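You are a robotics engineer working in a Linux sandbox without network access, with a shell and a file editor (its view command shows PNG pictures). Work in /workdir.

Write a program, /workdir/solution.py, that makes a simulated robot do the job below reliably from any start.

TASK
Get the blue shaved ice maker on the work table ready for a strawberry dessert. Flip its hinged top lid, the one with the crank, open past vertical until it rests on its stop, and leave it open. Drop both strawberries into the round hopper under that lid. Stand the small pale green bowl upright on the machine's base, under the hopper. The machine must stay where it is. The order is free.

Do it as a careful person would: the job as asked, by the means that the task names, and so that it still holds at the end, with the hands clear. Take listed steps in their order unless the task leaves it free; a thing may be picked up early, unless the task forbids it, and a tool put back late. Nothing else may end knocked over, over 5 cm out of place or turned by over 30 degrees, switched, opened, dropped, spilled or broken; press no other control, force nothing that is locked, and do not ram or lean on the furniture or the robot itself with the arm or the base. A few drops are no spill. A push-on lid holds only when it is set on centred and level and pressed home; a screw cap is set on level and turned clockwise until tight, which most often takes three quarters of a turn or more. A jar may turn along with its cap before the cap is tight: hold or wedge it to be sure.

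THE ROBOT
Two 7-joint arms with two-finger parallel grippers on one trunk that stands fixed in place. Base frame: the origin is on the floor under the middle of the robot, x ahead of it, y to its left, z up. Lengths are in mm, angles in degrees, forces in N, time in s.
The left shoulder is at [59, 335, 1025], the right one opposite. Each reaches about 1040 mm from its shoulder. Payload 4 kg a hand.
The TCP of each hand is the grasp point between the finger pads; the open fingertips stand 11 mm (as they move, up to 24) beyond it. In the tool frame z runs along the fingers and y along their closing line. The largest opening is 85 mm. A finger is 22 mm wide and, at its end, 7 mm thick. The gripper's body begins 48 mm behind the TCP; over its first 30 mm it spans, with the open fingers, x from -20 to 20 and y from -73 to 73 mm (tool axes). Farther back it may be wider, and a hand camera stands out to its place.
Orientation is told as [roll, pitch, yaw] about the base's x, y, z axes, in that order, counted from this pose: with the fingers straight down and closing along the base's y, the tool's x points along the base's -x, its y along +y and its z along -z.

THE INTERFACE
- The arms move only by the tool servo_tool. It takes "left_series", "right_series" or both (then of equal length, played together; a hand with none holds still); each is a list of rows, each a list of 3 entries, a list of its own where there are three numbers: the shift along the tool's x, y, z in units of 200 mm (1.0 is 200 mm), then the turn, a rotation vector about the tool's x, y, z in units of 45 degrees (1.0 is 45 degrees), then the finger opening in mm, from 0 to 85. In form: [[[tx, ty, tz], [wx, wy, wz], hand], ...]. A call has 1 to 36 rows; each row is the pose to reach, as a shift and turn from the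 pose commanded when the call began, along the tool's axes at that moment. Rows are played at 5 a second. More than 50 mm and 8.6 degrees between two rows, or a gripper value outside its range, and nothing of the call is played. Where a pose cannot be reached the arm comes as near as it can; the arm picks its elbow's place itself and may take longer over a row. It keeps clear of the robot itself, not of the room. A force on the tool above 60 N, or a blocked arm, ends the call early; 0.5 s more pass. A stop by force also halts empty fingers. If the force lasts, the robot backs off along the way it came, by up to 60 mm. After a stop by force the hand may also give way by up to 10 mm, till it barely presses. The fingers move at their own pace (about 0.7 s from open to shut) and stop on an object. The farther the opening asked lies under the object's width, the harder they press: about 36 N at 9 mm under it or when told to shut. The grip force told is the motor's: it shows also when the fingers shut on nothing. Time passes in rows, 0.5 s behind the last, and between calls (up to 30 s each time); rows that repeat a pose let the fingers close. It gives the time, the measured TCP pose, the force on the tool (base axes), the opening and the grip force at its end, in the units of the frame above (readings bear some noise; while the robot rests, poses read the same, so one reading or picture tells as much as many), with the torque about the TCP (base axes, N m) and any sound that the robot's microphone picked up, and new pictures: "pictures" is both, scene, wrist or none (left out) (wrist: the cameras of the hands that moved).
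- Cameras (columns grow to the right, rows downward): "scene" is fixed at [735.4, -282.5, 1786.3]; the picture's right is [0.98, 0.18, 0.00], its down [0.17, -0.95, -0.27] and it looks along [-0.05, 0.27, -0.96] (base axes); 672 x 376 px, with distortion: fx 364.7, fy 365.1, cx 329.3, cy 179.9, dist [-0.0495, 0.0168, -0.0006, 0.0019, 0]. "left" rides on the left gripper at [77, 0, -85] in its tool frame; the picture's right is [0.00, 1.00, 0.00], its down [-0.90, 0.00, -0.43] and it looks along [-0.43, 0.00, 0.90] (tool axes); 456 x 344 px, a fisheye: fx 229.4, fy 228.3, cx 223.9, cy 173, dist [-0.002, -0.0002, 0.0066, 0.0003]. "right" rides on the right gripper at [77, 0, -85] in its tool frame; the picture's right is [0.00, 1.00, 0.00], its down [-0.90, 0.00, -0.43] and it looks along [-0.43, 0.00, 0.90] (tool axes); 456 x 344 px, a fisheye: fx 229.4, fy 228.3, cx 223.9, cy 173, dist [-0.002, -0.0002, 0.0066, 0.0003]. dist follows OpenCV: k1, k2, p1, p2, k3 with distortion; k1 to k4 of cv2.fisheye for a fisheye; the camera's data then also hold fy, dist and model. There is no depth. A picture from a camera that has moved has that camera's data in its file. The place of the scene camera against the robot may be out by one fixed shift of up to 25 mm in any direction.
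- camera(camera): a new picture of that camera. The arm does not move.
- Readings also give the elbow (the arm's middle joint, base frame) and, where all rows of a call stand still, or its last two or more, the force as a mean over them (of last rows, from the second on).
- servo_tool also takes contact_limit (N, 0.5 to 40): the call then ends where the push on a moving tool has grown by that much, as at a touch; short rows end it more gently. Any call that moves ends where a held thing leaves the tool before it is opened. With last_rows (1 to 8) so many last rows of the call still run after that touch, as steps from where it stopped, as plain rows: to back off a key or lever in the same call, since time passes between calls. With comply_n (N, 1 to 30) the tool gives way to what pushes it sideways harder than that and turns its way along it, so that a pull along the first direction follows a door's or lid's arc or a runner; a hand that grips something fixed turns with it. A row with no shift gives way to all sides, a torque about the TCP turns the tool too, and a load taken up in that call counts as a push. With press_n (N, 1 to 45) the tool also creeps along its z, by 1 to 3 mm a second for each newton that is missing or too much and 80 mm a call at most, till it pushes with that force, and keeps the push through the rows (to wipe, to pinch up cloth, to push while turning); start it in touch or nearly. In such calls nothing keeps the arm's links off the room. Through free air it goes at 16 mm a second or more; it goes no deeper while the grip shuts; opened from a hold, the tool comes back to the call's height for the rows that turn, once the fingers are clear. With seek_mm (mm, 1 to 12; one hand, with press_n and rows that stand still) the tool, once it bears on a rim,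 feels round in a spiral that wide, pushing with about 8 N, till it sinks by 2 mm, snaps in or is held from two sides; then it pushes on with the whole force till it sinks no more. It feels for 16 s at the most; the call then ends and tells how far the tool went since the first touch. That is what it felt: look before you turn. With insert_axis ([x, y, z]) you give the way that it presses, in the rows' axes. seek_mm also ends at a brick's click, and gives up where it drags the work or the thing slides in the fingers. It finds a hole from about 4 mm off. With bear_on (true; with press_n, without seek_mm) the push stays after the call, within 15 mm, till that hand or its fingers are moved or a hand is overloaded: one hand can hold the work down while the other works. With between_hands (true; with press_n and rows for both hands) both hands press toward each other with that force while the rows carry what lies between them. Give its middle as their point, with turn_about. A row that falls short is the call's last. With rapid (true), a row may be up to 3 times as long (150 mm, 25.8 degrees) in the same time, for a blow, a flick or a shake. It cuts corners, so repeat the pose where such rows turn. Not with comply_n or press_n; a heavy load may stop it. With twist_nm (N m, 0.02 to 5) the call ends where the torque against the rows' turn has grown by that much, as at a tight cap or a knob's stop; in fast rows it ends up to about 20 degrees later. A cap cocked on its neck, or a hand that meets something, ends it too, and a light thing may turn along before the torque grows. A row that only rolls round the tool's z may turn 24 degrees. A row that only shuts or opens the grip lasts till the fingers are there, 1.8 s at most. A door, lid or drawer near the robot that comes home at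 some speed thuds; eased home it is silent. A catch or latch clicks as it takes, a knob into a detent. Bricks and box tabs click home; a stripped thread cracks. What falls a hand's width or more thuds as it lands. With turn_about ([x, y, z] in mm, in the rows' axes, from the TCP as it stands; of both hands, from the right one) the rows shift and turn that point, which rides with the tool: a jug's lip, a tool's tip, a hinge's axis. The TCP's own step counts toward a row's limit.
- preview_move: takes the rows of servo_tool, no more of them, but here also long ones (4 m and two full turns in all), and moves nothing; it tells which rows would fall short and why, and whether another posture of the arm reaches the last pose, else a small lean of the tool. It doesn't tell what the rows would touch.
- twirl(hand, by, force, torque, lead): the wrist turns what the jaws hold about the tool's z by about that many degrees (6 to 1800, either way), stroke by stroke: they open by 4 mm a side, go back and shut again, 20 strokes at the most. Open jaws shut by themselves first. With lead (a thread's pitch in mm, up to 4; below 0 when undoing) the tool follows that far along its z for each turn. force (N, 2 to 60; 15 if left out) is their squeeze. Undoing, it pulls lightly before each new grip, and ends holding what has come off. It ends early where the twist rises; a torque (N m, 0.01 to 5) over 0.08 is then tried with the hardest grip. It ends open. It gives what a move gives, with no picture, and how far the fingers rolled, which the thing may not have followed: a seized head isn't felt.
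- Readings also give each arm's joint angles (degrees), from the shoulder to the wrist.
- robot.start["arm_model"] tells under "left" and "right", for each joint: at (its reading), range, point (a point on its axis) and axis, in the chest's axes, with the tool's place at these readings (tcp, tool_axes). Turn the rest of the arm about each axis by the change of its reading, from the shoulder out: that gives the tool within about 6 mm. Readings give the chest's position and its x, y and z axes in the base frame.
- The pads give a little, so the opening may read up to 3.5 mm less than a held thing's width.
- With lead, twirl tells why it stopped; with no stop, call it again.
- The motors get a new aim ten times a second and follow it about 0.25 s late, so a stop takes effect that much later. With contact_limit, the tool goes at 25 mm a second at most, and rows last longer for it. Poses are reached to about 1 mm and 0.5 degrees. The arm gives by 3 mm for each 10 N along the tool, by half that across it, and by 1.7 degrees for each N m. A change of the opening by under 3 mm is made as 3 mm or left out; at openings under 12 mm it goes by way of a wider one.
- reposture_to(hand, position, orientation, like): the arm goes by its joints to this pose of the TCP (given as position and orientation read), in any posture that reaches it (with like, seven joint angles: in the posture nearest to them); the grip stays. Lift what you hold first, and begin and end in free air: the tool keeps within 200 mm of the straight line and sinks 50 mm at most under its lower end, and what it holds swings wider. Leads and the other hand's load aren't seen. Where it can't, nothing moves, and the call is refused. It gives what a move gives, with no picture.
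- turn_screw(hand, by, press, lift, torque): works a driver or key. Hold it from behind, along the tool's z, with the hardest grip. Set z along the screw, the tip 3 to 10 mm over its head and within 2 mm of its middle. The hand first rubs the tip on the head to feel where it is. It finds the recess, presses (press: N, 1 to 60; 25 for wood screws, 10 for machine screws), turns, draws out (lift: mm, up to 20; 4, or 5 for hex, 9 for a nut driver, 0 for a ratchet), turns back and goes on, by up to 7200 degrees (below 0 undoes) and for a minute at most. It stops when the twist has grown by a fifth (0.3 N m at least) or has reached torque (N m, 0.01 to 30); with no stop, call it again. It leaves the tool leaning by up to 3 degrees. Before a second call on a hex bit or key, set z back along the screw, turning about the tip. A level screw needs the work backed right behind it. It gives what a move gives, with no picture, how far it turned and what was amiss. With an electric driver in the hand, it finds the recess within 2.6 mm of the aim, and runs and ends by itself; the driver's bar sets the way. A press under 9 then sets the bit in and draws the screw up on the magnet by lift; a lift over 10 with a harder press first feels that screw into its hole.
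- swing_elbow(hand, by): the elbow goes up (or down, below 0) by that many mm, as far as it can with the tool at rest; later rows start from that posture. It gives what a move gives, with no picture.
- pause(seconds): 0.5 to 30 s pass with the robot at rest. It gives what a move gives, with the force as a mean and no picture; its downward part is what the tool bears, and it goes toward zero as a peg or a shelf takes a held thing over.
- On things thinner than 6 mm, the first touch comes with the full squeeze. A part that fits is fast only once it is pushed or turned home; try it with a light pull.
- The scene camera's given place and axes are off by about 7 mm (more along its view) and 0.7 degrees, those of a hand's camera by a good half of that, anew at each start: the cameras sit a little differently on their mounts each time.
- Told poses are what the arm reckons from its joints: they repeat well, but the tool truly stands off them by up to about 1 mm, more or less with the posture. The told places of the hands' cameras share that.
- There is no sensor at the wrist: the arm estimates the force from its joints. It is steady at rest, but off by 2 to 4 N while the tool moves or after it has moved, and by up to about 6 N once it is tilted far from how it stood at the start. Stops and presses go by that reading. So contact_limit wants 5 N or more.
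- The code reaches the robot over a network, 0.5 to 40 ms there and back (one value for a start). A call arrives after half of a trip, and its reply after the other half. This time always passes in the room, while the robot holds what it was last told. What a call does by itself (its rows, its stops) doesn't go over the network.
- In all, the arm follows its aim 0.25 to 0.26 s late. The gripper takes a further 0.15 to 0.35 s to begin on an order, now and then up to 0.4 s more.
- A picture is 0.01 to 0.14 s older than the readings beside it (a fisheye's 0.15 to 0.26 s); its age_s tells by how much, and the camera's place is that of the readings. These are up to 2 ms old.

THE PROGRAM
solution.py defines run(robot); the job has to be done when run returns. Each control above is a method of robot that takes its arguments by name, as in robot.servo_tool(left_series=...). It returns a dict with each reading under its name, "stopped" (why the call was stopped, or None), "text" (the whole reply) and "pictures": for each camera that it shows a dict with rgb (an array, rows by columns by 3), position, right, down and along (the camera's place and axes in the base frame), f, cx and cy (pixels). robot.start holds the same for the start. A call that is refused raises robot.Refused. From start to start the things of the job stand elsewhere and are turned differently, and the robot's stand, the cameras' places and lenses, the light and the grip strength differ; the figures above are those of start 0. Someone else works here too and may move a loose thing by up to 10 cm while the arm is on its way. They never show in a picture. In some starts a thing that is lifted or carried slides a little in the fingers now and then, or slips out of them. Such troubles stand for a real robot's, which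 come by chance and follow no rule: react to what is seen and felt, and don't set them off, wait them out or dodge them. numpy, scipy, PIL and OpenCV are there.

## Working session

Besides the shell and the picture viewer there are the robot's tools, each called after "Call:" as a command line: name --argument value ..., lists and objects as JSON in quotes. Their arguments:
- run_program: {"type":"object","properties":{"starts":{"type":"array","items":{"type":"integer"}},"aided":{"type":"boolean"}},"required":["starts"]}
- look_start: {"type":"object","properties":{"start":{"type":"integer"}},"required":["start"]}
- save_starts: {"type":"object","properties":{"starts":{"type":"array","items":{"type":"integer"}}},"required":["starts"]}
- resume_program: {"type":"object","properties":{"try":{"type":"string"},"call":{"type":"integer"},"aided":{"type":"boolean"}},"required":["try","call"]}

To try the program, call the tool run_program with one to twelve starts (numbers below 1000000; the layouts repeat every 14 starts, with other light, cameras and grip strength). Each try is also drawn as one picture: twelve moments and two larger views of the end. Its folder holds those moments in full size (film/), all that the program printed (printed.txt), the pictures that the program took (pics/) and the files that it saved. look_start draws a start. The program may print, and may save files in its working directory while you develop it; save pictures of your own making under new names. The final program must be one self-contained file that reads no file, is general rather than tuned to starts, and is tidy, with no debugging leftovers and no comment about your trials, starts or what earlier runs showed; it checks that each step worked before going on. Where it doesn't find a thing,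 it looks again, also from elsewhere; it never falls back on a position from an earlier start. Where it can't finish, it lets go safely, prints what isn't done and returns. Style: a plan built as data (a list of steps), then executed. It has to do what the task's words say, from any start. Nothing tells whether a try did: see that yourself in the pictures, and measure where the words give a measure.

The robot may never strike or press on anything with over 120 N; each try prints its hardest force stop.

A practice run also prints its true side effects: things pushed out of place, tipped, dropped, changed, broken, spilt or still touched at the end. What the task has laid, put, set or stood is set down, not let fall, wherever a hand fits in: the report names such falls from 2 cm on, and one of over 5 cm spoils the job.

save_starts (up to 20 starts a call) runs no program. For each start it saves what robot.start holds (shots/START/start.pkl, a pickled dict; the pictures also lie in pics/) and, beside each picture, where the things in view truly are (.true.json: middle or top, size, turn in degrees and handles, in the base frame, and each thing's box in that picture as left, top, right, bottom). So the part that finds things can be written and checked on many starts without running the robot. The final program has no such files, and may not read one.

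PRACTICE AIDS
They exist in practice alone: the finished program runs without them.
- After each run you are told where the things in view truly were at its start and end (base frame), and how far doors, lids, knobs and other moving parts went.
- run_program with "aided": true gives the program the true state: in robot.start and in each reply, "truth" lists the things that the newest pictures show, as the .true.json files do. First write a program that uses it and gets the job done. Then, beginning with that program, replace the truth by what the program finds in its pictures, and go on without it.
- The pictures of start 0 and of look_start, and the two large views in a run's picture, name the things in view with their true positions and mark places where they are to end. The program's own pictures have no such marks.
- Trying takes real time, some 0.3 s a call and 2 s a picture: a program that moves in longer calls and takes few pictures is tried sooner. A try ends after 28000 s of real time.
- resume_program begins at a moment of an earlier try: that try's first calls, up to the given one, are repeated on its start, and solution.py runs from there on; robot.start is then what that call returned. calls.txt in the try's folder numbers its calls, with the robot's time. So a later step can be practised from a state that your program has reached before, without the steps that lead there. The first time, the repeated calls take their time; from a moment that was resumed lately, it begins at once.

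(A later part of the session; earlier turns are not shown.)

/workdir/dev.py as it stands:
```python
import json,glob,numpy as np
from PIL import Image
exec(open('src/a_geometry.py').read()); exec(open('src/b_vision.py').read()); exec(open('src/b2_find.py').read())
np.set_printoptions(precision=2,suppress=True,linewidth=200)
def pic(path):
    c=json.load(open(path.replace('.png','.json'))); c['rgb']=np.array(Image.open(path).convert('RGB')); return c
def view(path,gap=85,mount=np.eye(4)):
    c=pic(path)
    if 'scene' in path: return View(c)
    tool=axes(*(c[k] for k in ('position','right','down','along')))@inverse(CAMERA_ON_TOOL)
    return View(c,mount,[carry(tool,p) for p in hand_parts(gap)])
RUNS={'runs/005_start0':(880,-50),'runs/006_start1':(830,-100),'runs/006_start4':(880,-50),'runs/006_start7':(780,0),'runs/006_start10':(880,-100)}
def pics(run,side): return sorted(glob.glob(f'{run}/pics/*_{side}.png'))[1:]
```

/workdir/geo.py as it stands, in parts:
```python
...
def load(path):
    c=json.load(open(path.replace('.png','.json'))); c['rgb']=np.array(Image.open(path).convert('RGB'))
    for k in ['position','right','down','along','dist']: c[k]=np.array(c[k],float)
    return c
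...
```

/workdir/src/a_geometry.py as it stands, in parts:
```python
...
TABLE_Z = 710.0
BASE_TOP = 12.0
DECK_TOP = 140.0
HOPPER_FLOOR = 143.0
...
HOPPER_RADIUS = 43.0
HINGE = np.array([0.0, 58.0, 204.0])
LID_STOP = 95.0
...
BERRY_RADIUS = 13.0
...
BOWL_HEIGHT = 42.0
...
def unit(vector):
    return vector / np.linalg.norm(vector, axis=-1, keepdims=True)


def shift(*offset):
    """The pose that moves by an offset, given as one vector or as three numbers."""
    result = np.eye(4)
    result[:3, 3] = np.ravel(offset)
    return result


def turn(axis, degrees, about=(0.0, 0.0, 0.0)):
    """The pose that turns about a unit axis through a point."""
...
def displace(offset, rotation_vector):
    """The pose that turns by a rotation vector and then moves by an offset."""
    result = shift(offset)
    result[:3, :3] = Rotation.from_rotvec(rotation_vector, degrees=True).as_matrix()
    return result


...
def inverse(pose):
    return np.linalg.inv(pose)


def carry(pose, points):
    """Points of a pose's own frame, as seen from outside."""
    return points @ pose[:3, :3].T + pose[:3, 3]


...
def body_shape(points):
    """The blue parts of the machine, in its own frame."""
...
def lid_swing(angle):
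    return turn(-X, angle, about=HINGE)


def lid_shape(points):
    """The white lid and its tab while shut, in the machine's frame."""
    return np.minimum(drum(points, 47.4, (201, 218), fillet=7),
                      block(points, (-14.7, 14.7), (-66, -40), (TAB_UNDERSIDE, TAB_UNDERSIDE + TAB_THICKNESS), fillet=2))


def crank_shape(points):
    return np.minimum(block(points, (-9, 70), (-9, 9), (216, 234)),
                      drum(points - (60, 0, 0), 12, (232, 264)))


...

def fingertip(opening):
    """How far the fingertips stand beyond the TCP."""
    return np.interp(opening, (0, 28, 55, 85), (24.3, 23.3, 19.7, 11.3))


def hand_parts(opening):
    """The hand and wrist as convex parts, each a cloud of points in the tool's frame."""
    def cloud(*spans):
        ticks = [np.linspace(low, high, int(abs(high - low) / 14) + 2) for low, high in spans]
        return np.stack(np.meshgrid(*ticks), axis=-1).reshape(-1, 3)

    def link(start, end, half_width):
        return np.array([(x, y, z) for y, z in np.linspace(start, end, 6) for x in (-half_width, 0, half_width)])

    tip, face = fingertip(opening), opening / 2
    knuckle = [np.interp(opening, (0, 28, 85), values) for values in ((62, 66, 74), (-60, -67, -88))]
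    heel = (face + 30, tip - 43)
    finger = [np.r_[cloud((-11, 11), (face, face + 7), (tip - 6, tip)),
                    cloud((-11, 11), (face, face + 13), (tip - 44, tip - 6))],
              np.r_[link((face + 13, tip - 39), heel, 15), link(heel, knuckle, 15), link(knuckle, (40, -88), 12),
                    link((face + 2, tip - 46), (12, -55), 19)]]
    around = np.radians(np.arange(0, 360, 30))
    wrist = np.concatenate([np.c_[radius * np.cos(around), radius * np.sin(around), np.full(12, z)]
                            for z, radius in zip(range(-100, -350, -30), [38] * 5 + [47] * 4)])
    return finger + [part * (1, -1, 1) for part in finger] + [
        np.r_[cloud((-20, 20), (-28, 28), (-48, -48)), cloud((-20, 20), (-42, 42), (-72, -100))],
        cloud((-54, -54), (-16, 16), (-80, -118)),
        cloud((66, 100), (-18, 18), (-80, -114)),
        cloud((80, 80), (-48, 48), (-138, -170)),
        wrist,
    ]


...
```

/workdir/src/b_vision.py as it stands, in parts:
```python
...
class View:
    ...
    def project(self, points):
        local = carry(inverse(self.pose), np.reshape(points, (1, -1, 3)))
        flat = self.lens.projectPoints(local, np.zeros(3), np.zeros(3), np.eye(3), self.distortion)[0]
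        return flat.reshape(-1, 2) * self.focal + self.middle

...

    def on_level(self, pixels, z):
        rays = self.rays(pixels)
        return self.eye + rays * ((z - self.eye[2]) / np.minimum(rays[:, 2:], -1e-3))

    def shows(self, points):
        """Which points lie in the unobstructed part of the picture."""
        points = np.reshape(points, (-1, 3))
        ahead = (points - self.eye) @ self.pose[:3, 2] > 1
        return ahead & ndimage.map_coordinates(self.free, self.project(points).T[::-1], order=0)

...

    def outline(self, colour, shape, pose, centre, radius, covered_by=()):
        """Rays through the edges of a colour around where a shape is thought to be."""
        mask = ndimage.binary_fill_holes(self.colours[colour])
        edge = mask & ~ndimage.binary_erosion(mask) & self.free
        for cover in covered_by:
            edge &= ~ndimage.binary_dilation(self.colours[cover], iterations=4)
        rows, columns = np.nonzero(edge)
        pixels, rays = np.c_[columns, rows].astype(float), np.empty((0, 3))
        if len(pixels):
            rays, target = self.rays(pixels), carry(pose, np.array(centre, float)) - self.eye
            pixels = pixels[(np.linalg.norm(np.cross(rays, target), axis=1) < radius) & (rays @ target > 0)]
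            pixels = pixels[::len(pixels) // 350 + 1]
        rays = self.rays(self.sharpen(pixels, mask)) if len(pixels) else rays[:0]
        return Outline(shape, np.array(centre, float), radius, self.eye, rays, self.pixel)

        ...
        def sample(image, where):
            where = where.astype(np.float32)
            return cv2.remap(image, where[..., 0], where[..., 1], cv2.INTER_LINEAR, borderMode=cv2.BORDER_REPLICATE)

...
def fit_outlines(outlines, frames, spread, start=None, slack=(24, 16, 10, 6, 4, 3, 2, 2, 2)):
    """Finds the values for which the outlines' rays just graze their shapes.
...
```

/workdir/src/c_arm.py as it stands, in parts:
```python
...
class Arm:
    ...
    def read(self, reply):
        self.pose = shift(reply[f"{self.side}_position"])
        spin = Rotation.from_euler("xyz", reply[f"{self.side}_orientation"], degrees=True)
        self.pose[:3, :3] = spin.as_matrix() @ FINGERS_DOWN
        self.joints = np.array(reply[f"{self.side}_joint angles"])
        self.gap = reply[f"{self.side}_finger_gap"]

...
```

```bash
cd /workdir; python - <<'E'
s=open('src/b_vision.py').read()
a=s.index('    def on_level('); b=s.index('    def shows(')
s=s[:a]+'''    def down_to(self, rays, z):
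        """Where rays come down to a height."""
        return self.eye + rays * (z - self.eye[2]) / np.minimum(rays[..., 2:], -1e-3)

'''+s[b:]
a=s.index('    def shows('); b=s.index('    def outline(')
s=s[:a]+'''    def sample(self, mask, points):
        """What a mask holds where the points appear."""
        ahead = (points - self.eye) @ self.pose[:3, 2] > 1
        return ahead & ndimage.map_coordinates(mask, self.project(points).T[::-1], order=0)

    def shows(self, point):
        return self.sample(self.free, point[None])[0]

    def patches(self, colour, smallest):
        """The rays through each connected patch of a colour, the largest patch first."""
        labels, _ = ndimage.label(self.colours[colour])
        patches = [np.transpose(where[::-1]) for where in ndimage.value_indices(labels, ignore_value=0).values()]
        return [self.rays(patch) for patch in sorted(patches, key=len, reverse=True) if len(patch) >= smallest]

'''+s[b:]
s=s.replace('''"""Rays through the edges of a colour around where a shape is thought to be."""''','''"""Rays through the edges of a colour around where a shape is thought to be, save where others cover it."""''')
open('src/b_vision.py','w').write(s)
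E
cat > src/b2_find.py <<'E'


# ---------------------------------------------------------------- finding things

Machine = namedtuple("Machine", "pose lid")
FIXED = 0.01
SEARCHING = (30, 20, 14, 10, 6, 4, 3, 2)


def machine_shape(machine, points):
    """Signed distance from points of the base frame to the whole machine."""
    local = carry(inverse(machine.pose), points)
    top = carry(lid_swing(-machine.lid), local)
    return np.minimum.reduce([body_shape(local), lid_shape(top), crank_shape(top)])


def fit_machine(views, guess, place, yaw, lid=FIXED, mount=(FIXED, FIXED), **options):
    """Refines a guess of the machine, given how far off its place, yaw and lid may be.

    Also returns how the views' camera sits off its mount, expected within so many mm and degrees.
    """
    def unpack(values):
        return (Machine(guess.pose @ shift(*values[:2], 0) @ turn(Z, values[2]), guess.lid + values[3]),
                displace(values[4:7], values[7:]))

    def frames(values):
        machine, offset = unpack(values)
        parts = inverse(machine.pose), inverse(machine.pose @ lid_swing(machine.lid))
        return [part @ view.pose @ offset @ inverse(view.pose) for view in views for part in parts]

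    outlines = [outline for view in views for outline in (
        view.outline("blue", body_shape, guess.pose, (0, 0, 105), 170, covered_by=("white", "green")),
        view.outline("white", lid_shape, guess.pose @ lid_swing(guess.lid), (0, -8, 210), 80))]
    fit = fit_outlines(outlines, frames, np.repeat((place, yaw, lid, *mount), (2, 1, 1, 3, 3)), **options)
    return (*unpack(fit.values), fit)


def find_machine(view):
    """The machine, as far as one picture from above tells, or None."""
    def refine(guesses):
        fits = [fit_machine([view], guess, 40, 25, mount=(8, FIXED), slack=SEARCHING) for guess in guesses]
        return sorted(fits, key=lambda result: -result[2].support)

    for rays in view.patches("blue", 400)[:2]:
        middle, _ = cv2.minEnclosingCircle(view.down_to(rays, TABLE_Z + 80)[:, :2].astype(np.float32))
        rough = refine(Machine(shift(*middle, TABLE_Z) @ turn(Z, yaw), 0.0) for yaw in range(0, 360, 30))
        machine, _, fit = refine(result[0] for result in rough[:4])[0]
        if fit.support > 100 and fit.share > 0.4:
            return machine
    return None


def measure_lid(view, machine):
    """The machine with its lid as a picture from above shows it, or None."""
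    fits = [fit_machine([view], machine._replace(lid=angle), 2, 0.5, lid=15) for angle in np.linspace(0, LID_STOP, 6)]
    machine, _, fit = max(fits, key=lambda result: result[2].support)
    return machine, fit, [f[2].support for f in fits]


def half_widths(rays):
    """The lesser and the greater half-width of a patch, in radians."""
    return 2 * np.sqrt(np.abs(np.linalg.eigvalsh(np.cov(rays.T))[1:]))


def resting_level(view, ray, machine, height):
    """The level of the table, base or deck that bears a thing seen along a ray at a height above it."""
    for level in (DECK_TOP, BASE_TOP):
        if abs(machine_shape(machine, view.down_to(ray, TABLE_Z + level + height) - height * Z)) < 2:
            return TABLE_Z + level
    return TABLE_Z


def find_berries(view, machine):
    """The strawberries that lie in the open, each as the pose of the spot under it."""
    found = []
    for rays in view.patches("red", 20):
        ray = unit(rays.mean(axis=0))
        middle = view.down_to(ray, resting_level(view, ray, machine, BERRY_RADIUS) + BERRY_RADIUS)
        narrow, wide = half_widths(rays) * np.linalg.norm(middle - view.eye)
        if narrow > 9.5 and wide < 20 and machine_shape(machine, np.linspace(view.eye, middle, 150)).min() > 3:
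            found.append(shift(middle - BERRY_RADIUS * Z))
    return found


def count_in_hopper(view, machine):
    """How many berry-sized discs it takes to cover the red in the hopper."""
    x, y = np.mgrid[-44:45:2, -44:45:2].reshape(2, -1)
    floor = np.c_[x, y, np.full(len(x), HOPPER_FLOOR + BERRY_RADIUS)][np.hypot(x, y) < HOPPER_RADIUS]
    red = floor[view.sample(view.colours["red"], carry(machine.pose, floor))]
    count = 0
    log=[len(red)]
    while len(red):
        apart = np.linalg.norm(red[:, None] - red, axis=2)
        cover = (apart < BERRY_RADIUS).mean(axis=1) * len(red) * 4 / (np.pi * BERRY_RADIUS ** 2)
        log.append(round(cover.max(),2))
        if cover.max() < 0.3:
            break
        red, count = red[apart[cover.argmax()] > BERRY_RADIUS + 5], count + 1
    return count,log


def fit_bowl(view, guess, place, height, tilt):
    """Refines a guess of the bowl by its rim, given how far off its place, height and tilt may be."""
    def unpack(values):
        return guess @ shift(0, 0, BOWL_HEIGHT) @ displace(values[:3], (*values[3:], 0)) @ shift(0, 0, -BOWL_HEIGHT)

    outline = view.outline("green", rim_shape, guess, (0, 0, BOWL_HEIGHT), 80)
    fit = fit_outlines([outline], lambda values: [inverse(unpack(values))], (place, place, height, tilt, tilt),
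                       slack=(45,) + SEARCHING + (2, 2))
    bowl = unpack(fit.values)
    mouth = carry(bowl, np.concatenate([ring(radius, BOWL_HEIGHT) for radius in (15, 30, 42)]))
    filled = view.sample(view.colours["green"] & view.free, mouth).sum() / max(view.sample(view.free, mouth).sum(), 30)
    return bowl, fit, filled


def find_bowls(view, machine):
    """The poses of the green things whose rim is the bowl's, upright or leaning."""
    found = []
    for rays in view.patches("green", 200):
        ray = unit(rays.mean(axis=0))
        middle = view.down_to(ray, min(resting_level(view, ray, machine, BOWL_HEIGHT), TABLE_Z + BASE_TOP) + BOWL_HEIGHT)
        wide = half_widths(rays)[1] * np.linalg.norm(middle - view.eye)
        if 32 < wide < 62:
            guess = shift(middle - BOWL_HEIGHT * Z)
            found.append((wide, fit_bowl(view, guess, 20, FIXED, FIXED), fit_bowl(view, guess, 20, 8, 12)))
    return found
E
python - <<'E'
s=open('/workdir/src/a_geometry.py').read()
s=s.replace('''def fingertip(opening):''','''def ring(radius, z, count=24):
    around = np.linspace(0, 2 * np.pi, count, endpoint=False)
    return np.c_[radius * np.cos(around), radius * np.sin(around), np.full(count, z)]


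def fingertip(opening):''')
a=s.index("    around = np.radians(np.arange(0, 360, 30))"); b=s.index("    return finger + [part")
s=s[:a]+"    wrist = np.concatenate([ring(38 if z > -250 else 47, z, 12) for z in range(-100, -350, -30)])\n"+s[b:]
open('/workdir/src/a_geometry.py','w').write(s)
E
cat > t.py <<'E'
from dev import *
import time,pickle
mounts=pickle.load(open('mounts.pkl','rb'))
def truth(s):
    T={}
    for c in ['scene','left','right']:
        for t in json.load(open(f'shots/{s}/pics/000_{c}.true.json'))['things']: T[(t['name'],tuple(t.get('centre',t.get('top'))))]=t
    return np.array([k[1] for k in T if k[0]=='strawberry']),np.array([t['pivot']-HINGE for k,t in T.items() if k[0]=='ice hopper lid'][0]),np.array([k[1] for k in T if 'bowl' in k[0]][0])
def V(run,n,side,gap):
    m=mounts[(run,side)]; return view(f'{run}/pics/{n:03d}_{side}.png',gap,displace(m[:3],m[3:]))
tilt=lambda p:round(float(np.degrees(np.arccos(min(1,p[2,2])))),1)
if __name__=='__main__':
  run='runs/006_start1'; B,M,Bo=truth(1); mach=Machine(shift(M),95)
  for n,g in ((65,50),(71,50),(79,25),(101,50),(107,50),(115,25)):
    print(n,[(b[:3,3]-B[np.linalg.norm(B-b[:3,3],axis=1).argmin()])[:2] for b in find_berries(V(run,n,'left',g),mach)])
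  for n,g in ((92,38),(95,38),(129,38),(132,38)):
    v=V(run,n,'left',g); print(n,count_in_hopper(v,mach),len(find_berries(v,mach))); m,f,al=measure_lid(v,mach); print(m.lid,f.values[:3],f.share,al)
  for run,xy in RUNS.items():
    s=int(run.split('start')[1]); B,M,Bo=truth(s); mach=Machine(shift(M),95)
    for f in pics(run,'right')[-11:]:
        n=int(f.split('/')[-1][:3]); v=V(run,n,'right',85 if f==pics(run,'right')[-1] else 20)
        for w,a,b in find_bowls(v,mach):
            print(s,n,round(w),'|',*[f'{(p[:3,3]-M).round(1)} t{tilt(p)} s{ft.support} {ft.share:.2f} f{fl:.2f} |' for p,ft,fl in (a,b)])
    print('true',Bo-M)
E
python t.py
```

```text
65 [array([-0.88,  0.09])]
71 []
79 []
101 [array([ 0.02, -0.57])]
107 [array([ 1.28, -0.55])]
115 [array([-3.99, -0.61])]
92 (1, [140, np.float64(0.98)]) 1
93.32038556674364 [0.23 0.36 0.13] 0.19152542372881357 [67, 66, 72, 71, 69, 113]
95 (1, [134, np.float64(0.95)]) 2
95.13886670548322 [-0.39 -0.28 -0.15] 0.1506849315068493 [27, 23, 29, 11, 12, 44]
129 (2, [217, np.float64(0.99), np.float64(0.56)]) 0
94.81651256390202 [0.01 0.02 0.08] 0.18097014925373134 [65, 68, 83, 72, 49, 97]
132 (2, [267, np.float64(0.97), np.float64(0.9)]) 0
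94.93936623112215 [-0.24 -0.26 -0.09] 0.15570934256055363 [30, 28, 22, 18, 16, 45]
0 78 52 | [  39.5 -272.     0. ] t0.0 s121 1.00 f0.99 | [  39.6 -270.9    0.9] t1.0 s121 1.00 f0.99 |
0 78 41 | [194.8 552.    0. ] t0.0 s72 0.69 f0.71 | [190.6 555.2   6. ] t17.4 s98 0.93 f0.54 |
0 146 46 | [  39.4 -269.2   -0. ] t0.0 s229 1.00 f0.94 | [  40.  -269.3   -0.7] t1.2 s229 1.00 f0.94 |
0 146 35 | [-72.4 252.   -0. ] t0.0 s28 0.39 f0.82 | [-77.1 273.9   6.1] t17.8 s63 0.89 f0.57 |
0 150 43 | [  38.9 -267.5   -0. ] t0.0 s87 0.37 f0.97 | [  34.  -270.     6.9] t7.4 s92 0.39 f0.94 |
0 150 42 | [  8.6 -22.   12. ] t0.0 s106 0.50 f0.35 | [-6.8  6.6 20.8] t29.7 s173 0.81 f0.50 |
0 153 42 | [  44.5 -268.2   -0. ] t0.0 s66 0.27 f0.93 | [  39.6 -268.5    1.9] t6.6 s101 0.41 f0.93 |
0 153 42 | [  4.7 -10.8  12. ] t0.0 s79 0.42 f0.35 | [-8.  15.7 19.9] t31.1 s158 0.84 f0.46 |
0 156 46 | [  46.7 -262.8    0. ] t0.0 s77 0.36 f0.93 | [  42.8 -261.     5.4] t6.4 s121 0.56 f0.90 |
0 156 52 | [-31.3 121.   -0. ] t0.0 s52 0.30 f1.00 | [-29.1 101.7  20.4] t35.6 s133 0.77 f0.59 |
0 158 50 | [  15.8 -144.    -0. ] t0.0 s12 0.05 f0.81 | [  -0.8 -130.7   14.6] t21.8 s81 0.32 f0.95 |
0 158 51 | [-41.1 138.3   0. ] t0.0 s56 0.29 f0.97 | [-45.1 127.1  29.4] t27.7 s132 0.68 f0.56 |
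0 158 45 | [-219.   483.9    0. ] t0.0 s12 0.14 f0.64 | [-216.3  489.9   15.9] t44.2 s54 0.62 f0.61 |
0 162 44 | [ 18.4 -23.1  12. ] t0.0 s21 0.07 f0.92 | [  4.3 -21.4  24.2] t14.1 s70 0.22 f0.96 |
0 162 57 | [-41.6 249.6  -0. ] t0.0 s57 0.30 f0.97 | [-34.6 236.5  17.2] t15.6 s153 0.81 f0.85 |
0 165 42 | [ 21.1 -26.4  12. ] t0.0 s22 0.07 f0.86 | [ 14.3 -36.1  26.2] t23.2 s52 0.16 f0.72 |
0 165 49 | [-39.5 242.4  -0. ] t0.0 s55 0.26 f0.97 | [-44.6 230.1  29.7] t27.8 s167 0.79 f0.49 |
0 167 37 | [ 11.2 -17.3  12. ] t0.0 s25 0.08 f0.88 | [ 20.2 -40.7  22. ] t16.0 s38 0.12 f0.63 |
0 167 53 | [-234.4  321.6   -0. ] t0.0 s9 0.09 f0.91 | [-230.1  319.7   11.9] t39.2 s76 0.73 f0.72 |
0 167 50 | [-40.4 246.    0. ] t0.0 s60 0.31 f1.00 | [-52.9 259.   18.7] t25.7 s150 0.78 f0.58 |
0 167 40 | [ 98.1 243.9  -0. ] t0.0 s36 0.23 f0.22 | [116.7 247.9  19.3] t34.8 s131 0.82 f0.12 |
0 169 43 | [  1.4 -18.   12. ] t0.0 s151 0.55 f1.00 | [  3.6 -41.4  22.2] t20.2 s90 0.33 f0.69 |
0 178 49 | [  3.6 -18.5  12. ] t0.0 s130 0.45 f0.97 | [ -5.  -40.7  18.4] t12.6 s85 0.29 f0.74 |
true [  40. -270.   21.]
1 140 47 | [ -18.5 -238.    -0. ] t0.0 s234 0.80 f0.93 | [ -18.2 -238.1   -0.6] t0.7 s238 0.81 f0.93 |
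1 140 43 | [-12.3 -66.1  12. ] t0.0 s122 0.66 f0.64 | [-12.9 -62.4  14.9] t12.5 s155 0.84 f0.49 |
1 141 47 | [ -18.5 -238.    -0. ] t0.0 s233 0.80 f0.94 | [ -18.4 -239.2    0.2] t1.2 s150 0.51 f0.94 |
1 141 42 | [-13.3 -68.6  12. ] t0.0 s121 0.65 f0.64 | [-12.1 -64.8  16.3] t12.2 s158 0.85 f0.50 |
1 145 43 | [ -19.2 -238.2   -0. ] t0.0 s85 0.32 f0.97 | [ -18.2 -238.    -0.9] t1.3 s88 0.33 f0.97 |
1 148 40 | [ -14.8 -237.2    0. ] t0.0 s84 0.30 f0.97 | [ -17.5 -236.6    0.4] t4.2 s107 0.38 f0.97 |
1 148 33 | [-19.8  -9.1  12. ] t0.0 s72 0.40 f0.25 | [-40.1  21.7  17.8] t29.2 s148 0.81 f0.36 |
1 151 45 | [ -13.9 -229.4    0. ] t0.0 s60 0.25 f0.92 | [ -16.8 -228.7    5.6] t4.8 s114 0.47 f0.92 |
1 151 46 | [-51.5 126.5  -0. ] t0.0 s38 0.26 f0.69 | [-59.1 151.4  10. ] t40.2 s117 0.80 f0.51 |
1 153 49 | [   4.4 -141.2    0. ] t0.0 s61 0.21 f0.89 | [   2.7 -112.5   14.4] t32.2 s74 0.26 f0.81 |
1 157 43 | [ 39.2 -23.1  12. ] t0.0 s9 0.03 f0.60 | [ 27.4 -15.2  23.6] t17.4 s11 0.04 f0.57 |
1 157 56 | [-208.9  276.7   -0. ] t0.0 s9 0.18 f0.37 | [-206.7  300.5   11.4] t24.0 s50 0.98 f0.64 |
1 157 46 | [-42.2 275.2   0. ] t0.0 s56 0.20 f0.97 | [-40.8 234.3  27.2] t43.2 s196 0.70 f0.43 |
1 160 42 | [ 35.7 -29.4  12. ] t0.0 s7 0.03 f0.66 | [ 24.  -18.2  21.9] t19.1 s9 0.03 f0.60 |
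1 160 44 | [-30.  233.3  -0. ] t0.0 s60 0.19 f0.93 | [-20.1 187.5  40. ] t52.7 s210 0.68 f0.31 |
1 160 33 | [ 88.4 158.2   0. ] t0.0 s41 0.19 f0.24 | [ 69.6 169.8  37.5] t51.0 s118 0.55 f0.18 |
1 162 40 | [ 40.  -17.5  12. ] t0.0 s7 0.03 f0.55 | [ 33.6 -13.2  17. ] t11.1 s11 0.04 f0.54 |
1 162 45 | [-28.  238.2   0. ] t0.0 s78 0.31 f0.86 | [-47.  277.1  32.4] t42.0 s182 0.73 f0.36 |
1 162 59 | [ 92.7 171.   -0. ] t0.0 s82 0.25 f0.21 | [ 86.8 196.3  25.9] t42.6 s234 0.72 f0.29 |
1 162 40 | [123.7 301.9  -0. ] t0.0 s63 0.28 f0.36 | [128.5 341.7  13.1] t44.8 s173 0.78 f0.44 |
1 164 49 | [-10.1 -33.8  12. ] t0.0 s13 0.07 f0.86 | [  0.3 -35.4  22. ] t22.3 s25 0.14 f0.70 |
1 164 44 | [-195.2  325.2   -0. ] t0.0 s60 0.38 f0.82 | [-202.5  345.2   10.9] t47.1 s131 0.83 f0.50 |
1 173 47 | [  0.2 -15.   12. ] t0.0 s172 0.50 f0.99 | [ -9.2 -42.4  19.8] t12.7 s109 0.32 f0.69 |
true [ -18. -240.   21.]
4 139 47 | [ -36.9 -259.9   -0. ] t0.0 s230 0.91 f0.94 | [ -36.9 -262.1    0.9] t2.0 s141 0.56 f0.96 |
4 139 35 | [-37.5 -36.7  12. ] t0.0 s99 0.88 f0.43 | [-41.4 -27.1  16.1] t12.7 s99 0.88 f0.31 |
4 140 47 | [ -36.8 -259.9   -0. ] t0.0 s230 0.91 f0.94 | [ -36.6 -260.6   -0.1] t1.0 s232 0.91 f0.94 |
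4 140 35 | [-33.9 -39.4  12. ] t0.0 s100 0.88 f0.42 | [-47.1  -3.4  28. ] t33.2 s93 0.82 f0.18 |
4 144 43 | [ -37.4 -260.4   -0. ] t0.0 s97 0.51 f0.94 | [ -36.  -260.9   -0.4] t2.3 s84 0.44 f0.94 |
4 147 40 | [ -35.3 -257.5    0. ] t0.0 s111 0.46 f0.97 | [ -36.2 -256.5   -0.5] t1.7 s112 0.46 f0.95 |
4 150 45 | [ -33.1 -251.8    0. ] t0.0 s57 0.29 f0.87 | [ -34.9 -249.8    6. ] t5.6 s96 0.49 f0.90 |
4 152 50 | [  10.9 -143.7   -0. ] t0.0 s20 0.08 f0.86 | [   1.4 -119.6   15.7] t29.7 s67 0.26 f0.88 |
4 152 57 | [-170.7  379.9   -0. ] t0.0 s11 0.10 f0.51 | [-194.8  402.1   14.6] t50.7 s75 0.66 f0.53 |
4 152 33 | [-62.9 201.9   0. ] t0.0 s84 0.42 f0.75 | [-63.4 158.   17.3] t52.4 s137 0.69 f0.19 |
4 156 44 | [ 17.3 -21.5  12. ] t0.0 s9 0.03 f0.85 | [  0.1 -16.4  24.4] t14.0 s97 0.29 f0.94 |
4 156 56 | [-51.4 309.1   0. ] t0.0 s80 0.56 f0.96 | [-42.8 289.4   9.4] t7.8 s110 0.76 f0.83 |
4 159 41 | [ 36.8 -32.8  12. ] t0.0 s5 0.02 f0.67 | [ 30.6 -25.1  21.6] t14.5 s12 0.04 f0.61 |
4 159 34 | [-43.8 277.5   0. ] t0.0 s88 0.36 f0.88 | [-61.7 251.5  32.9] t41.9 s179 0.73 f0.31 |
4 162 36 | [  7.8 -23.3  12. ] t0.0 s16 0.06 f1.00 | [ 32.7 -13.8  16.1] t7.0 s8 0.03 f0.58 |
4 162 42 | [-205.4  281.    -0. ] t0.0 s12 0.12 f0.80 | [-221.8  297.8   19. ] t45.1 s78 0.81 f0.78 |
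4 162 46 | [-41.2 277.9   0. ] t0.0 s89 0.61 f0.86 | [-47.5 291.5  20.3] t28.4 s142 0.97 f0.33 |
4 164 43 | [  1.3 -22.1  12. ] t0.0 s170 0.63 f1.00 | [  3.1 -42.2  20.6] t17.2 s75 0.28 f0.75 |
4 172 47 | [ 8.7  7.9 12. ] t0.0 s164 0.70 f0.96 | [  1.1 -18.4  19. ] t12.2 s85 0.36 f0.68 |
true [ -36. -260.   21.]
7 139 47 | [-109.  -275.6   -0. ] t0.0 s232 0.91 f0.92 | [-109.  -276.9    0.4] t1.2 s232 0.91 f0.92 |
7 140 44 | [-109.2 -275.5   -0. ] t0.0 s149 0.69 f0.81 | [-109.2 -276.7    0.4] t1.1 s151 0.70 f0.80 |
7 144 43 | [-109.4 -275.5   -0. ] t0.0 s101 0.52 f0.94 | [-109.6 -276.3    1. ] t2.1 s124 0.64 f0.92 |
7 144 34 | [-16.8 -81.8  -0. ] t0.0 s93 0.53 f0.17 | [ -5.  -92.3   2.7] t8.3 s134 0.76 f0.17 |
7 147 41 | [-105.8 -275.8    0. ] t0.0 s88 0.39 f0.85 | [-105.9 -274.1   -0.6] t1.7 s99 0.44 f0.85 |
7 147 34 | [-12.8 -95.3   0. ] t0.0 s104 0.59 f0.18 | [ -7.7 -93.4   3.1] t8.8 s144 0.81 f0.19 |
7 150 45 | [-104.9 -262.7    0. ] t0.0 s47 0.24 f0.79 | [-108.  -262.8    4. ] t6.3 s116 0.59 f0.78 |
7 150 33 | [-29.1 -74.7  -0. ] t0.0 s120 0.68 f0.17 | [-20.6 -73.7   2.9] t10.0 s163 0.93 f0.15 |
7 153 50 | [   8.5 -142.6    0. ] t0.0 s34 0.13 f0.85 | [   1.5 -128.4   14.2] t21.7 s62 0.24 f0.90 |
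7 153 49 | [-46.9 162.5   0. ] t0.0 s84 0.39 f0.89 | [-63.1 162.2  24.3] t31.0 s140 0.66 f0.35 |
7 153 58 | [-233.1  505.4   -0. ] t0.0 s19 0.19 f0.57 | [-232.2  525.6   18.8] t46.0 s54 0.55 f0.67 |
7 156 44 | [ 33.5 -26.4  12. ] t0.0 s10 0.04 f0.67 | [ 23.3 -20.2  21.5] t15.7 s13 0.05 f0.64 |
7 156 59 | [-227.5  298.     0. ] t0.0 s9 0.13 f0.89 | [-222.4  302.7   10.3] t31.2 s59 0.88 f0.67 |
7 156 48 | [-47.6 286.1   0. ] t0.0 s76 0.41 f0.92 | [-48.6 260.6  17.1] t45.3 s144 0.77 f0.29 |
7 160 42 | [ 32.3 -27.6  12. ] t0.0 s14 0.05 f0.67 | [ 25.7 -20.9  21. ] t13.3 s17 0.06 f0.63 |
7 160 43 | [-42.1 273.2   0. ] t0.0 s78 0.39 f0.81 | [-55.1 241.9  34.4] t63.2 s136 0.68 f0.19 |
7 162 37 | [ 21.9 -13.4  12. ] t0.0 s17 0.05 f0.75 | [ 26.4 -28.8  18.5] t10.7 s14 0.04 f0.54 |
7 162 43 | [-44.5 271.    0. ] t0.0 s81 0.46 f0.81 | [-58.1 283.4  28. ] t33.5 s140 0.79 f0.26 |
7 162 34 | [ 81.3 182.3   0. ] t0.0 s47 0.21 f0.10 | [ 65.6 162.6  41.9] t55.5 s88 0.39 f0.07 |
7 164 43 | [  1.9 -18.4  12. ] t0.0 s159 0.56 f1.00 | [  2.  -49.9  26.8] t25.5 s80 0.28 f0.50 |
7 173 48 | [  2.5 -16.4  12. ] t0.0 s174 0.52 f0.97 | [ -6.9 -41.8  19.2] t11.9 s108 0.32 f0.72 |
true [-109. -275.   21.]
10 139 48 | [ -54.2 -370.6   -0. ] t0.0 s232 1.00 f0.94 | [ -54.5 -374.3    1. ] t2.4 s121 0.52 f0.93 |
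10 140 48 | [ -54.2 -370.6   -0. ] t0.0 s235 1.00 f0.94 | [ -53.7 -370.5   -0.6] t0.8 s235 1.00 f0.94 |
10 144 47 | [ -54.4 -371.4   -0. ] t0.0 s239 0.92 f0.96 | [ -54.  -371.3   -0.6] t0.6 s241 0.93 f0.96 |
10 145 47 | [ -54.4 -371.4   -0. ] t0.0 s242 0.93 f0.96 | [ -54.  -371.3   -0.5] t0.6 s243 0.93 f0.96 |
10 148 43 | [ -55.  -372.1   -0. ] t0.0 s179 0.58 f0.97 | [ -54.3 -372.9    0.4] t1.6 s197 0.64 f0.97 |
10 151 41 | [ -51.5 -371.5   -0. ] t0.0 s94 0.49 f0.97 | [ -53.4 -372.2    1.7] t3.4 s119 0.62 f0.97 |
10 155 45 | [ -50.1 -365.3   -0. ] t0.0 s144 0.45 f0.92 | [ -53.2 -366.5    6.1] t4.0 s230 0.72 f0.92 |
10 157 49 | [   3.3 -143.9    0. ] t0.0 s40 0.19 f0.94 | [  -3.5 -135.2   15. ] t18.0 s98 0.47 f0.97 |
10 157 43 | [-41.4 180.4   0. ] t0.0 s56 0.39 f0.93 | [-49.6 158.2  25. ] t40.3 s108 0.74 f0.32 |
10 157 46 | [-229.4  516.7    0. ] t0.0 s13 0.20 f0.64 | [-235.1  533.6   14.6] t37.4 s44 0.68 f0.65 |
10 161 43 | [  6.2 -21.8  12. ] t0.0 s26 0.10 f1.00 | [ -2.9 -16.4  21.9] t12.6 s108 0.42 f1.00 |
10 161 40 | [-212.6  272.8    0. ] t0.0 s10 0.16 f0.89 | [-211.5  282.     6.4] t20.1 s55 0.90 f0.73 |
10 161 46 | [-39.4 306.6   0. ] t0.0 s59 0.50 f0.83 | [-41.  306.4   6.1] t12.5 s116 0.97 f0.65 |
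10 164 42 | [ 14.4 -22.9  12. ] t0.0 s14 0.06 f0.87 | [ -2.5 -20.3  21.8] t11.8 s103 0.41 f1.00 |
10 164 44 | [-220.6  303.     0. ] t0.0 s10 0.13 f0.89 | [-227.2  317.9    8.4] t27.1 s74 0.95 f0.79 |
10 164 41 | [-38.2 286.2   0. ] t0.0 s70 0.61 f0.90 | [-48.9 295.9  11.2] t18.0 s106 0.93 f0.46 |
10 166 36 | [ -2.9 -12.5  12. ] t0.0 s51 0.16 f0.55 | [ -5.4 -14.1  12.5] t2.8 s95 0.30 f0.53 |
10 166 45 | [-229.6  315.1    0. ] t0.0 s0 0.00 f0.00 | [-229.6  315.1    0. ] t0.0 s0 0.00 f0.00 |
10 166 42 | [-38.4 289.7   0. ] t0.0 s70 0.44 f0.86 | [-64.3 288.6  14.1] t22.9 s120 0.75 f0.44 |
true [ -43. -436.   21.]
```

```bash
cd /workdir; mv t.py tb.py; cat > t.py <<'E'
from tb import *
def show(v,f,pts=None):
    im=pic(f)['rgb']; mk=im.copy()
    for c,col in (('white',(255,255,255)),('green',(0,255,0)),('blue',(0,0,255)),('red',(255,0,0))): mk[v.colours[c]]=col
    mk[~v.free]=mk[~v.free]//2+(40,20,0)
    return np.concatenate([im,mk])[:,60:400]
if __name__=='__main__':
  ims=[]
  run='runs/006_start1'
  for n,side,g in ((71,'left',50),(79,'left',25.9),(145,'right',30),(153,'right',5),(157,'right',5)):
    ims.append(show(V(run,n,side,g),f'{run}/pics/{n:03d}_{side}.png'))
  Image.fromarray(np.concatenate(ims,1)).save('pics/m.png')
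E
python t.py
```

```text
(no output)
```

View /workdir/pics/m.png

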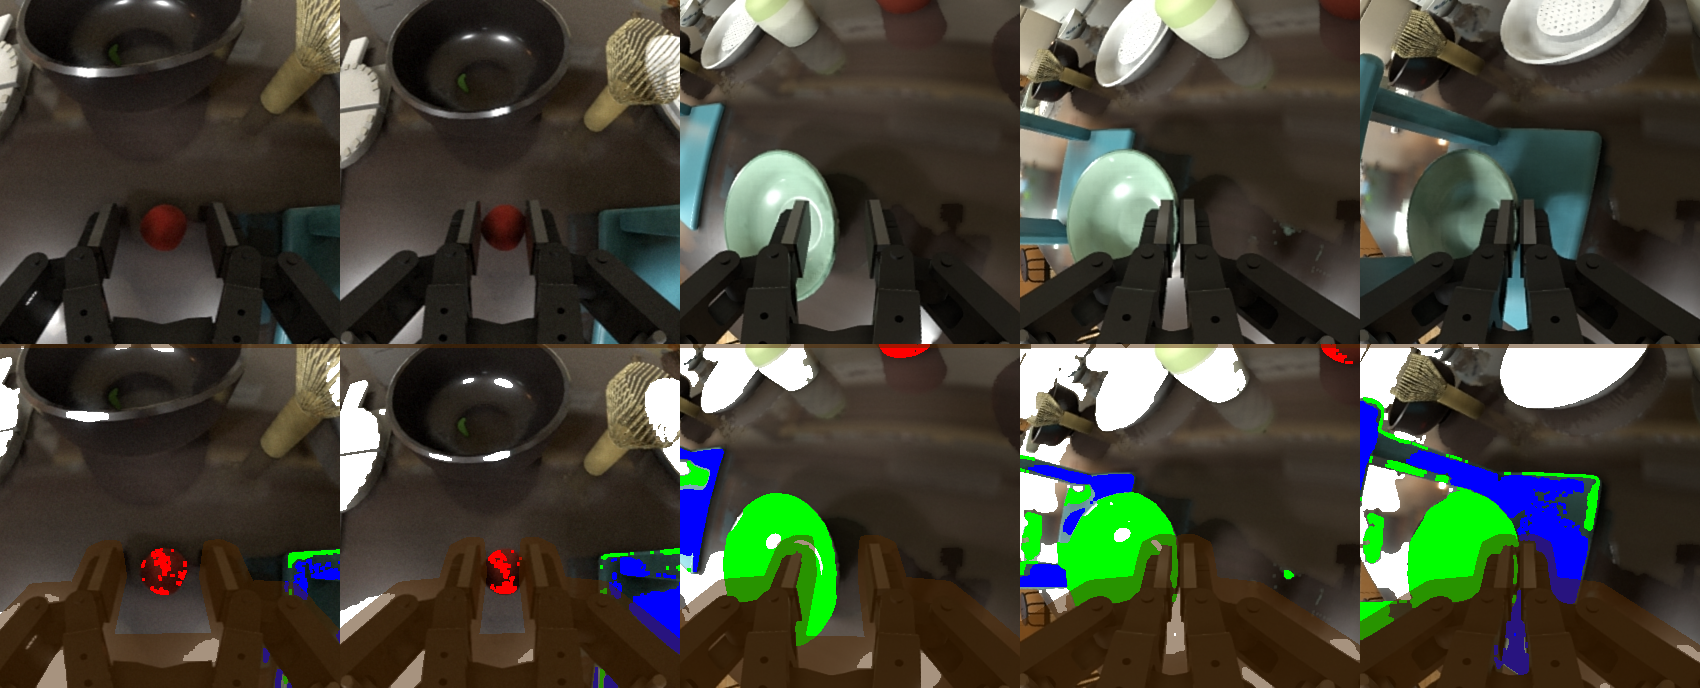

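```bash
cd /workdir; cat > t.py <<'E'
from tb import *
def col(v,P):
    P=P[v.sample(v.free,P)]
    if len(P)<10: return None
    u=v.project(P); c=np.stack([ndimage.map_coordinates(v.image[...,k],u.T[::-1],order=1) for k in range(3)],1)
    r,g,b=np.log(c+4).T
    return np.median([b-r,g-(r+b)/2,c.max(1)],axis=1)
def rep(n,v,M,Bo,Bs):
    out=[col(v,M+ring(28,218)),col(v,Bo+ring(25,21)),col(v,M+np.c_[np.full(20,-65),np.linspace(-40,60,20),np.full(20,140)])]
    print(n,*[('%5.2f %5.2f %3d |'%tuple(o) if o is not None else ' '*15+' |') for o in out])
for s in range(0,20):
    B,M,Bo=truth(s); v=view(f'shots/{s}/pics/000_scene.png'); m,mt,ft=fit_machine([v],find_machine(v),5,1); d=m.pose[:3,3]-M
    rep('%2d sc'%s,v,M+d,Bo+d,B)
for run in RUNS:
    s=int(run.split('start')[1]); B,M,Bo=truth(s)
    for side in ('left','right'):
        for f in pics(run,side)[:2]:
            rep('%2d %s'%(s,side[:2]),V(run,int(f.split('/')[-1][:3]),side,85),M,Bo,B)
E
python t.py
```

```text
 0 sc  0.02  0.03 228 |  0.12  0.16 191 |  0.68  0.24 160 |
 1 sc -0.02  0.00 251 |  0.05  0.14 202 |  0.59  0.21 177 |
 2 sc  0.02 -0.00 254 |  0.14  0.12 195 |  0.73  0.21 190 |
 3 sc  0.02  0.02 241 |  0.13  0.15 196 |  0.71  0.25 159 |
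 4 sc -0.01  0.01 197 |  0.07  0.14 169 |  0.68  0.24 135 |
 5 sc  0.07  0.00 242 |  0.17  0.13 191 |  0.76  0.22 171 |
 6 sc  0.04  0.01 216 |  0.14  0.13 181 |  0.72  0.22 143 |
 7 sc  0.03 -0.00 230 |  0.11  0.13 157 |  0.68  0.20 171 |
 8 sc  0.03  0.02 207 |  0.12  0.15 155 |  0.71  0.24 140 |
 9 sc -0.07 -0.00 221 | -0.00  0.13 164 |  0.58  0.22 147 |
10 sc  0.02  0.01 225 |  0.12  0.14 199 |  0.72  0.24 148 |
11 sc -0.00 -0.00 253 |  0.09  0.11 208 |  0.68  0.20 184 |
12 sc -0.00  0.01 239 |  0.09  0.14 207 |  0.68  0.24 164 |
13 sc  0.02  0.03 222 |  0.12  0.16 198 |  0.71  0.26 155 |
14 sc -0.05 -0.01 237 |  0.04  0.12 179 |  0.64  0.22 152 |
15 sc -0.00  0.01 243 |  0.09  0.15 185 |  0.69  0.24 171 |
16 sc  0.01  0.01 235 |  0.10  0.14 180 |  0.69  0.24 156 |
17 sc  0.02  0.00 233 |  0.12  0.13 186 |  0.70  0.22 152 |
18 sc  0.03  0.01 213 |  0.12  0.14 168 |  0.69  0.22 150 |
19 sc  0.06 -0.01 207 |  0.16  0.12 174 |  0.70  0.19 148 |
 0 le  0.00  0.00 254 |  0.11  0.16 180 |  0.71  0.25 198 |
 0 le -0.00  0.00 254 |                 |  0.72  0.26 174 |
 0 ri  0.01  0.02 199 |  0.11  0.15 175 |  0.69  0.24 160 |
 0 ri  0.01  0.01 251 |                 |  0.69  0.24 197 |
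 1 le -0.02  0.01 253 |  0.04  0.15 168 |  0.64  0.23 181 |
 1 le -0.01  0.00 254 |  0.05  0.14 206 |  0.65  0.24 180 |
 1 ri -0.05  0.02 232 |  0.04  0.15 217 |  0.62  0.23 182 |
 1 ri -0.00  0.00 254 |  0.04  0.14 207 |  0.62  0.23 210 |
 4 le  0.01  0.00 254 |  0.09  0.15 170 |  0.69  0.23 194 |
 4 le  0.00 -0.00 254 |  0.10  0.14 203 |  0.70  0.23 200 |
 4 ri -0.05  0.01 200 |  0.04  0.14 196 |  0.63  0.22 156 |
 4 ri -0.03  0.00 215 |  0.04  0.13 178 |  0.64  0.23 155 |
 7 le  0.03  0.01 252 |  0.01  0.15  90 |  0.72  0.23 193 |
 7 le  0.02  0.00 247 |  0.07  0.15 110 |  0.74  0.23 182 |
 7 ri -0.02  0.00 233 |  0.07  0.12 238 |  0.64  0.22 179 |
 7 ri -0.00  0.00 254 |                 |  0.65  0.22 218 |
10 le -0.00 -0.00 242 |  0.09  0.12 189 |  0.69  0.22 185 |
10 le -0.01 -0.01 248 |  0.09  0.12 209 |  0.71  0.22 183 |
10 ri  0.01  0.01 185 |  0.10  0.14 170 |  0.70  0.23 152 |
10 ri  0.00  0.01 219 |                 |  0.70  0.23 165 |
```

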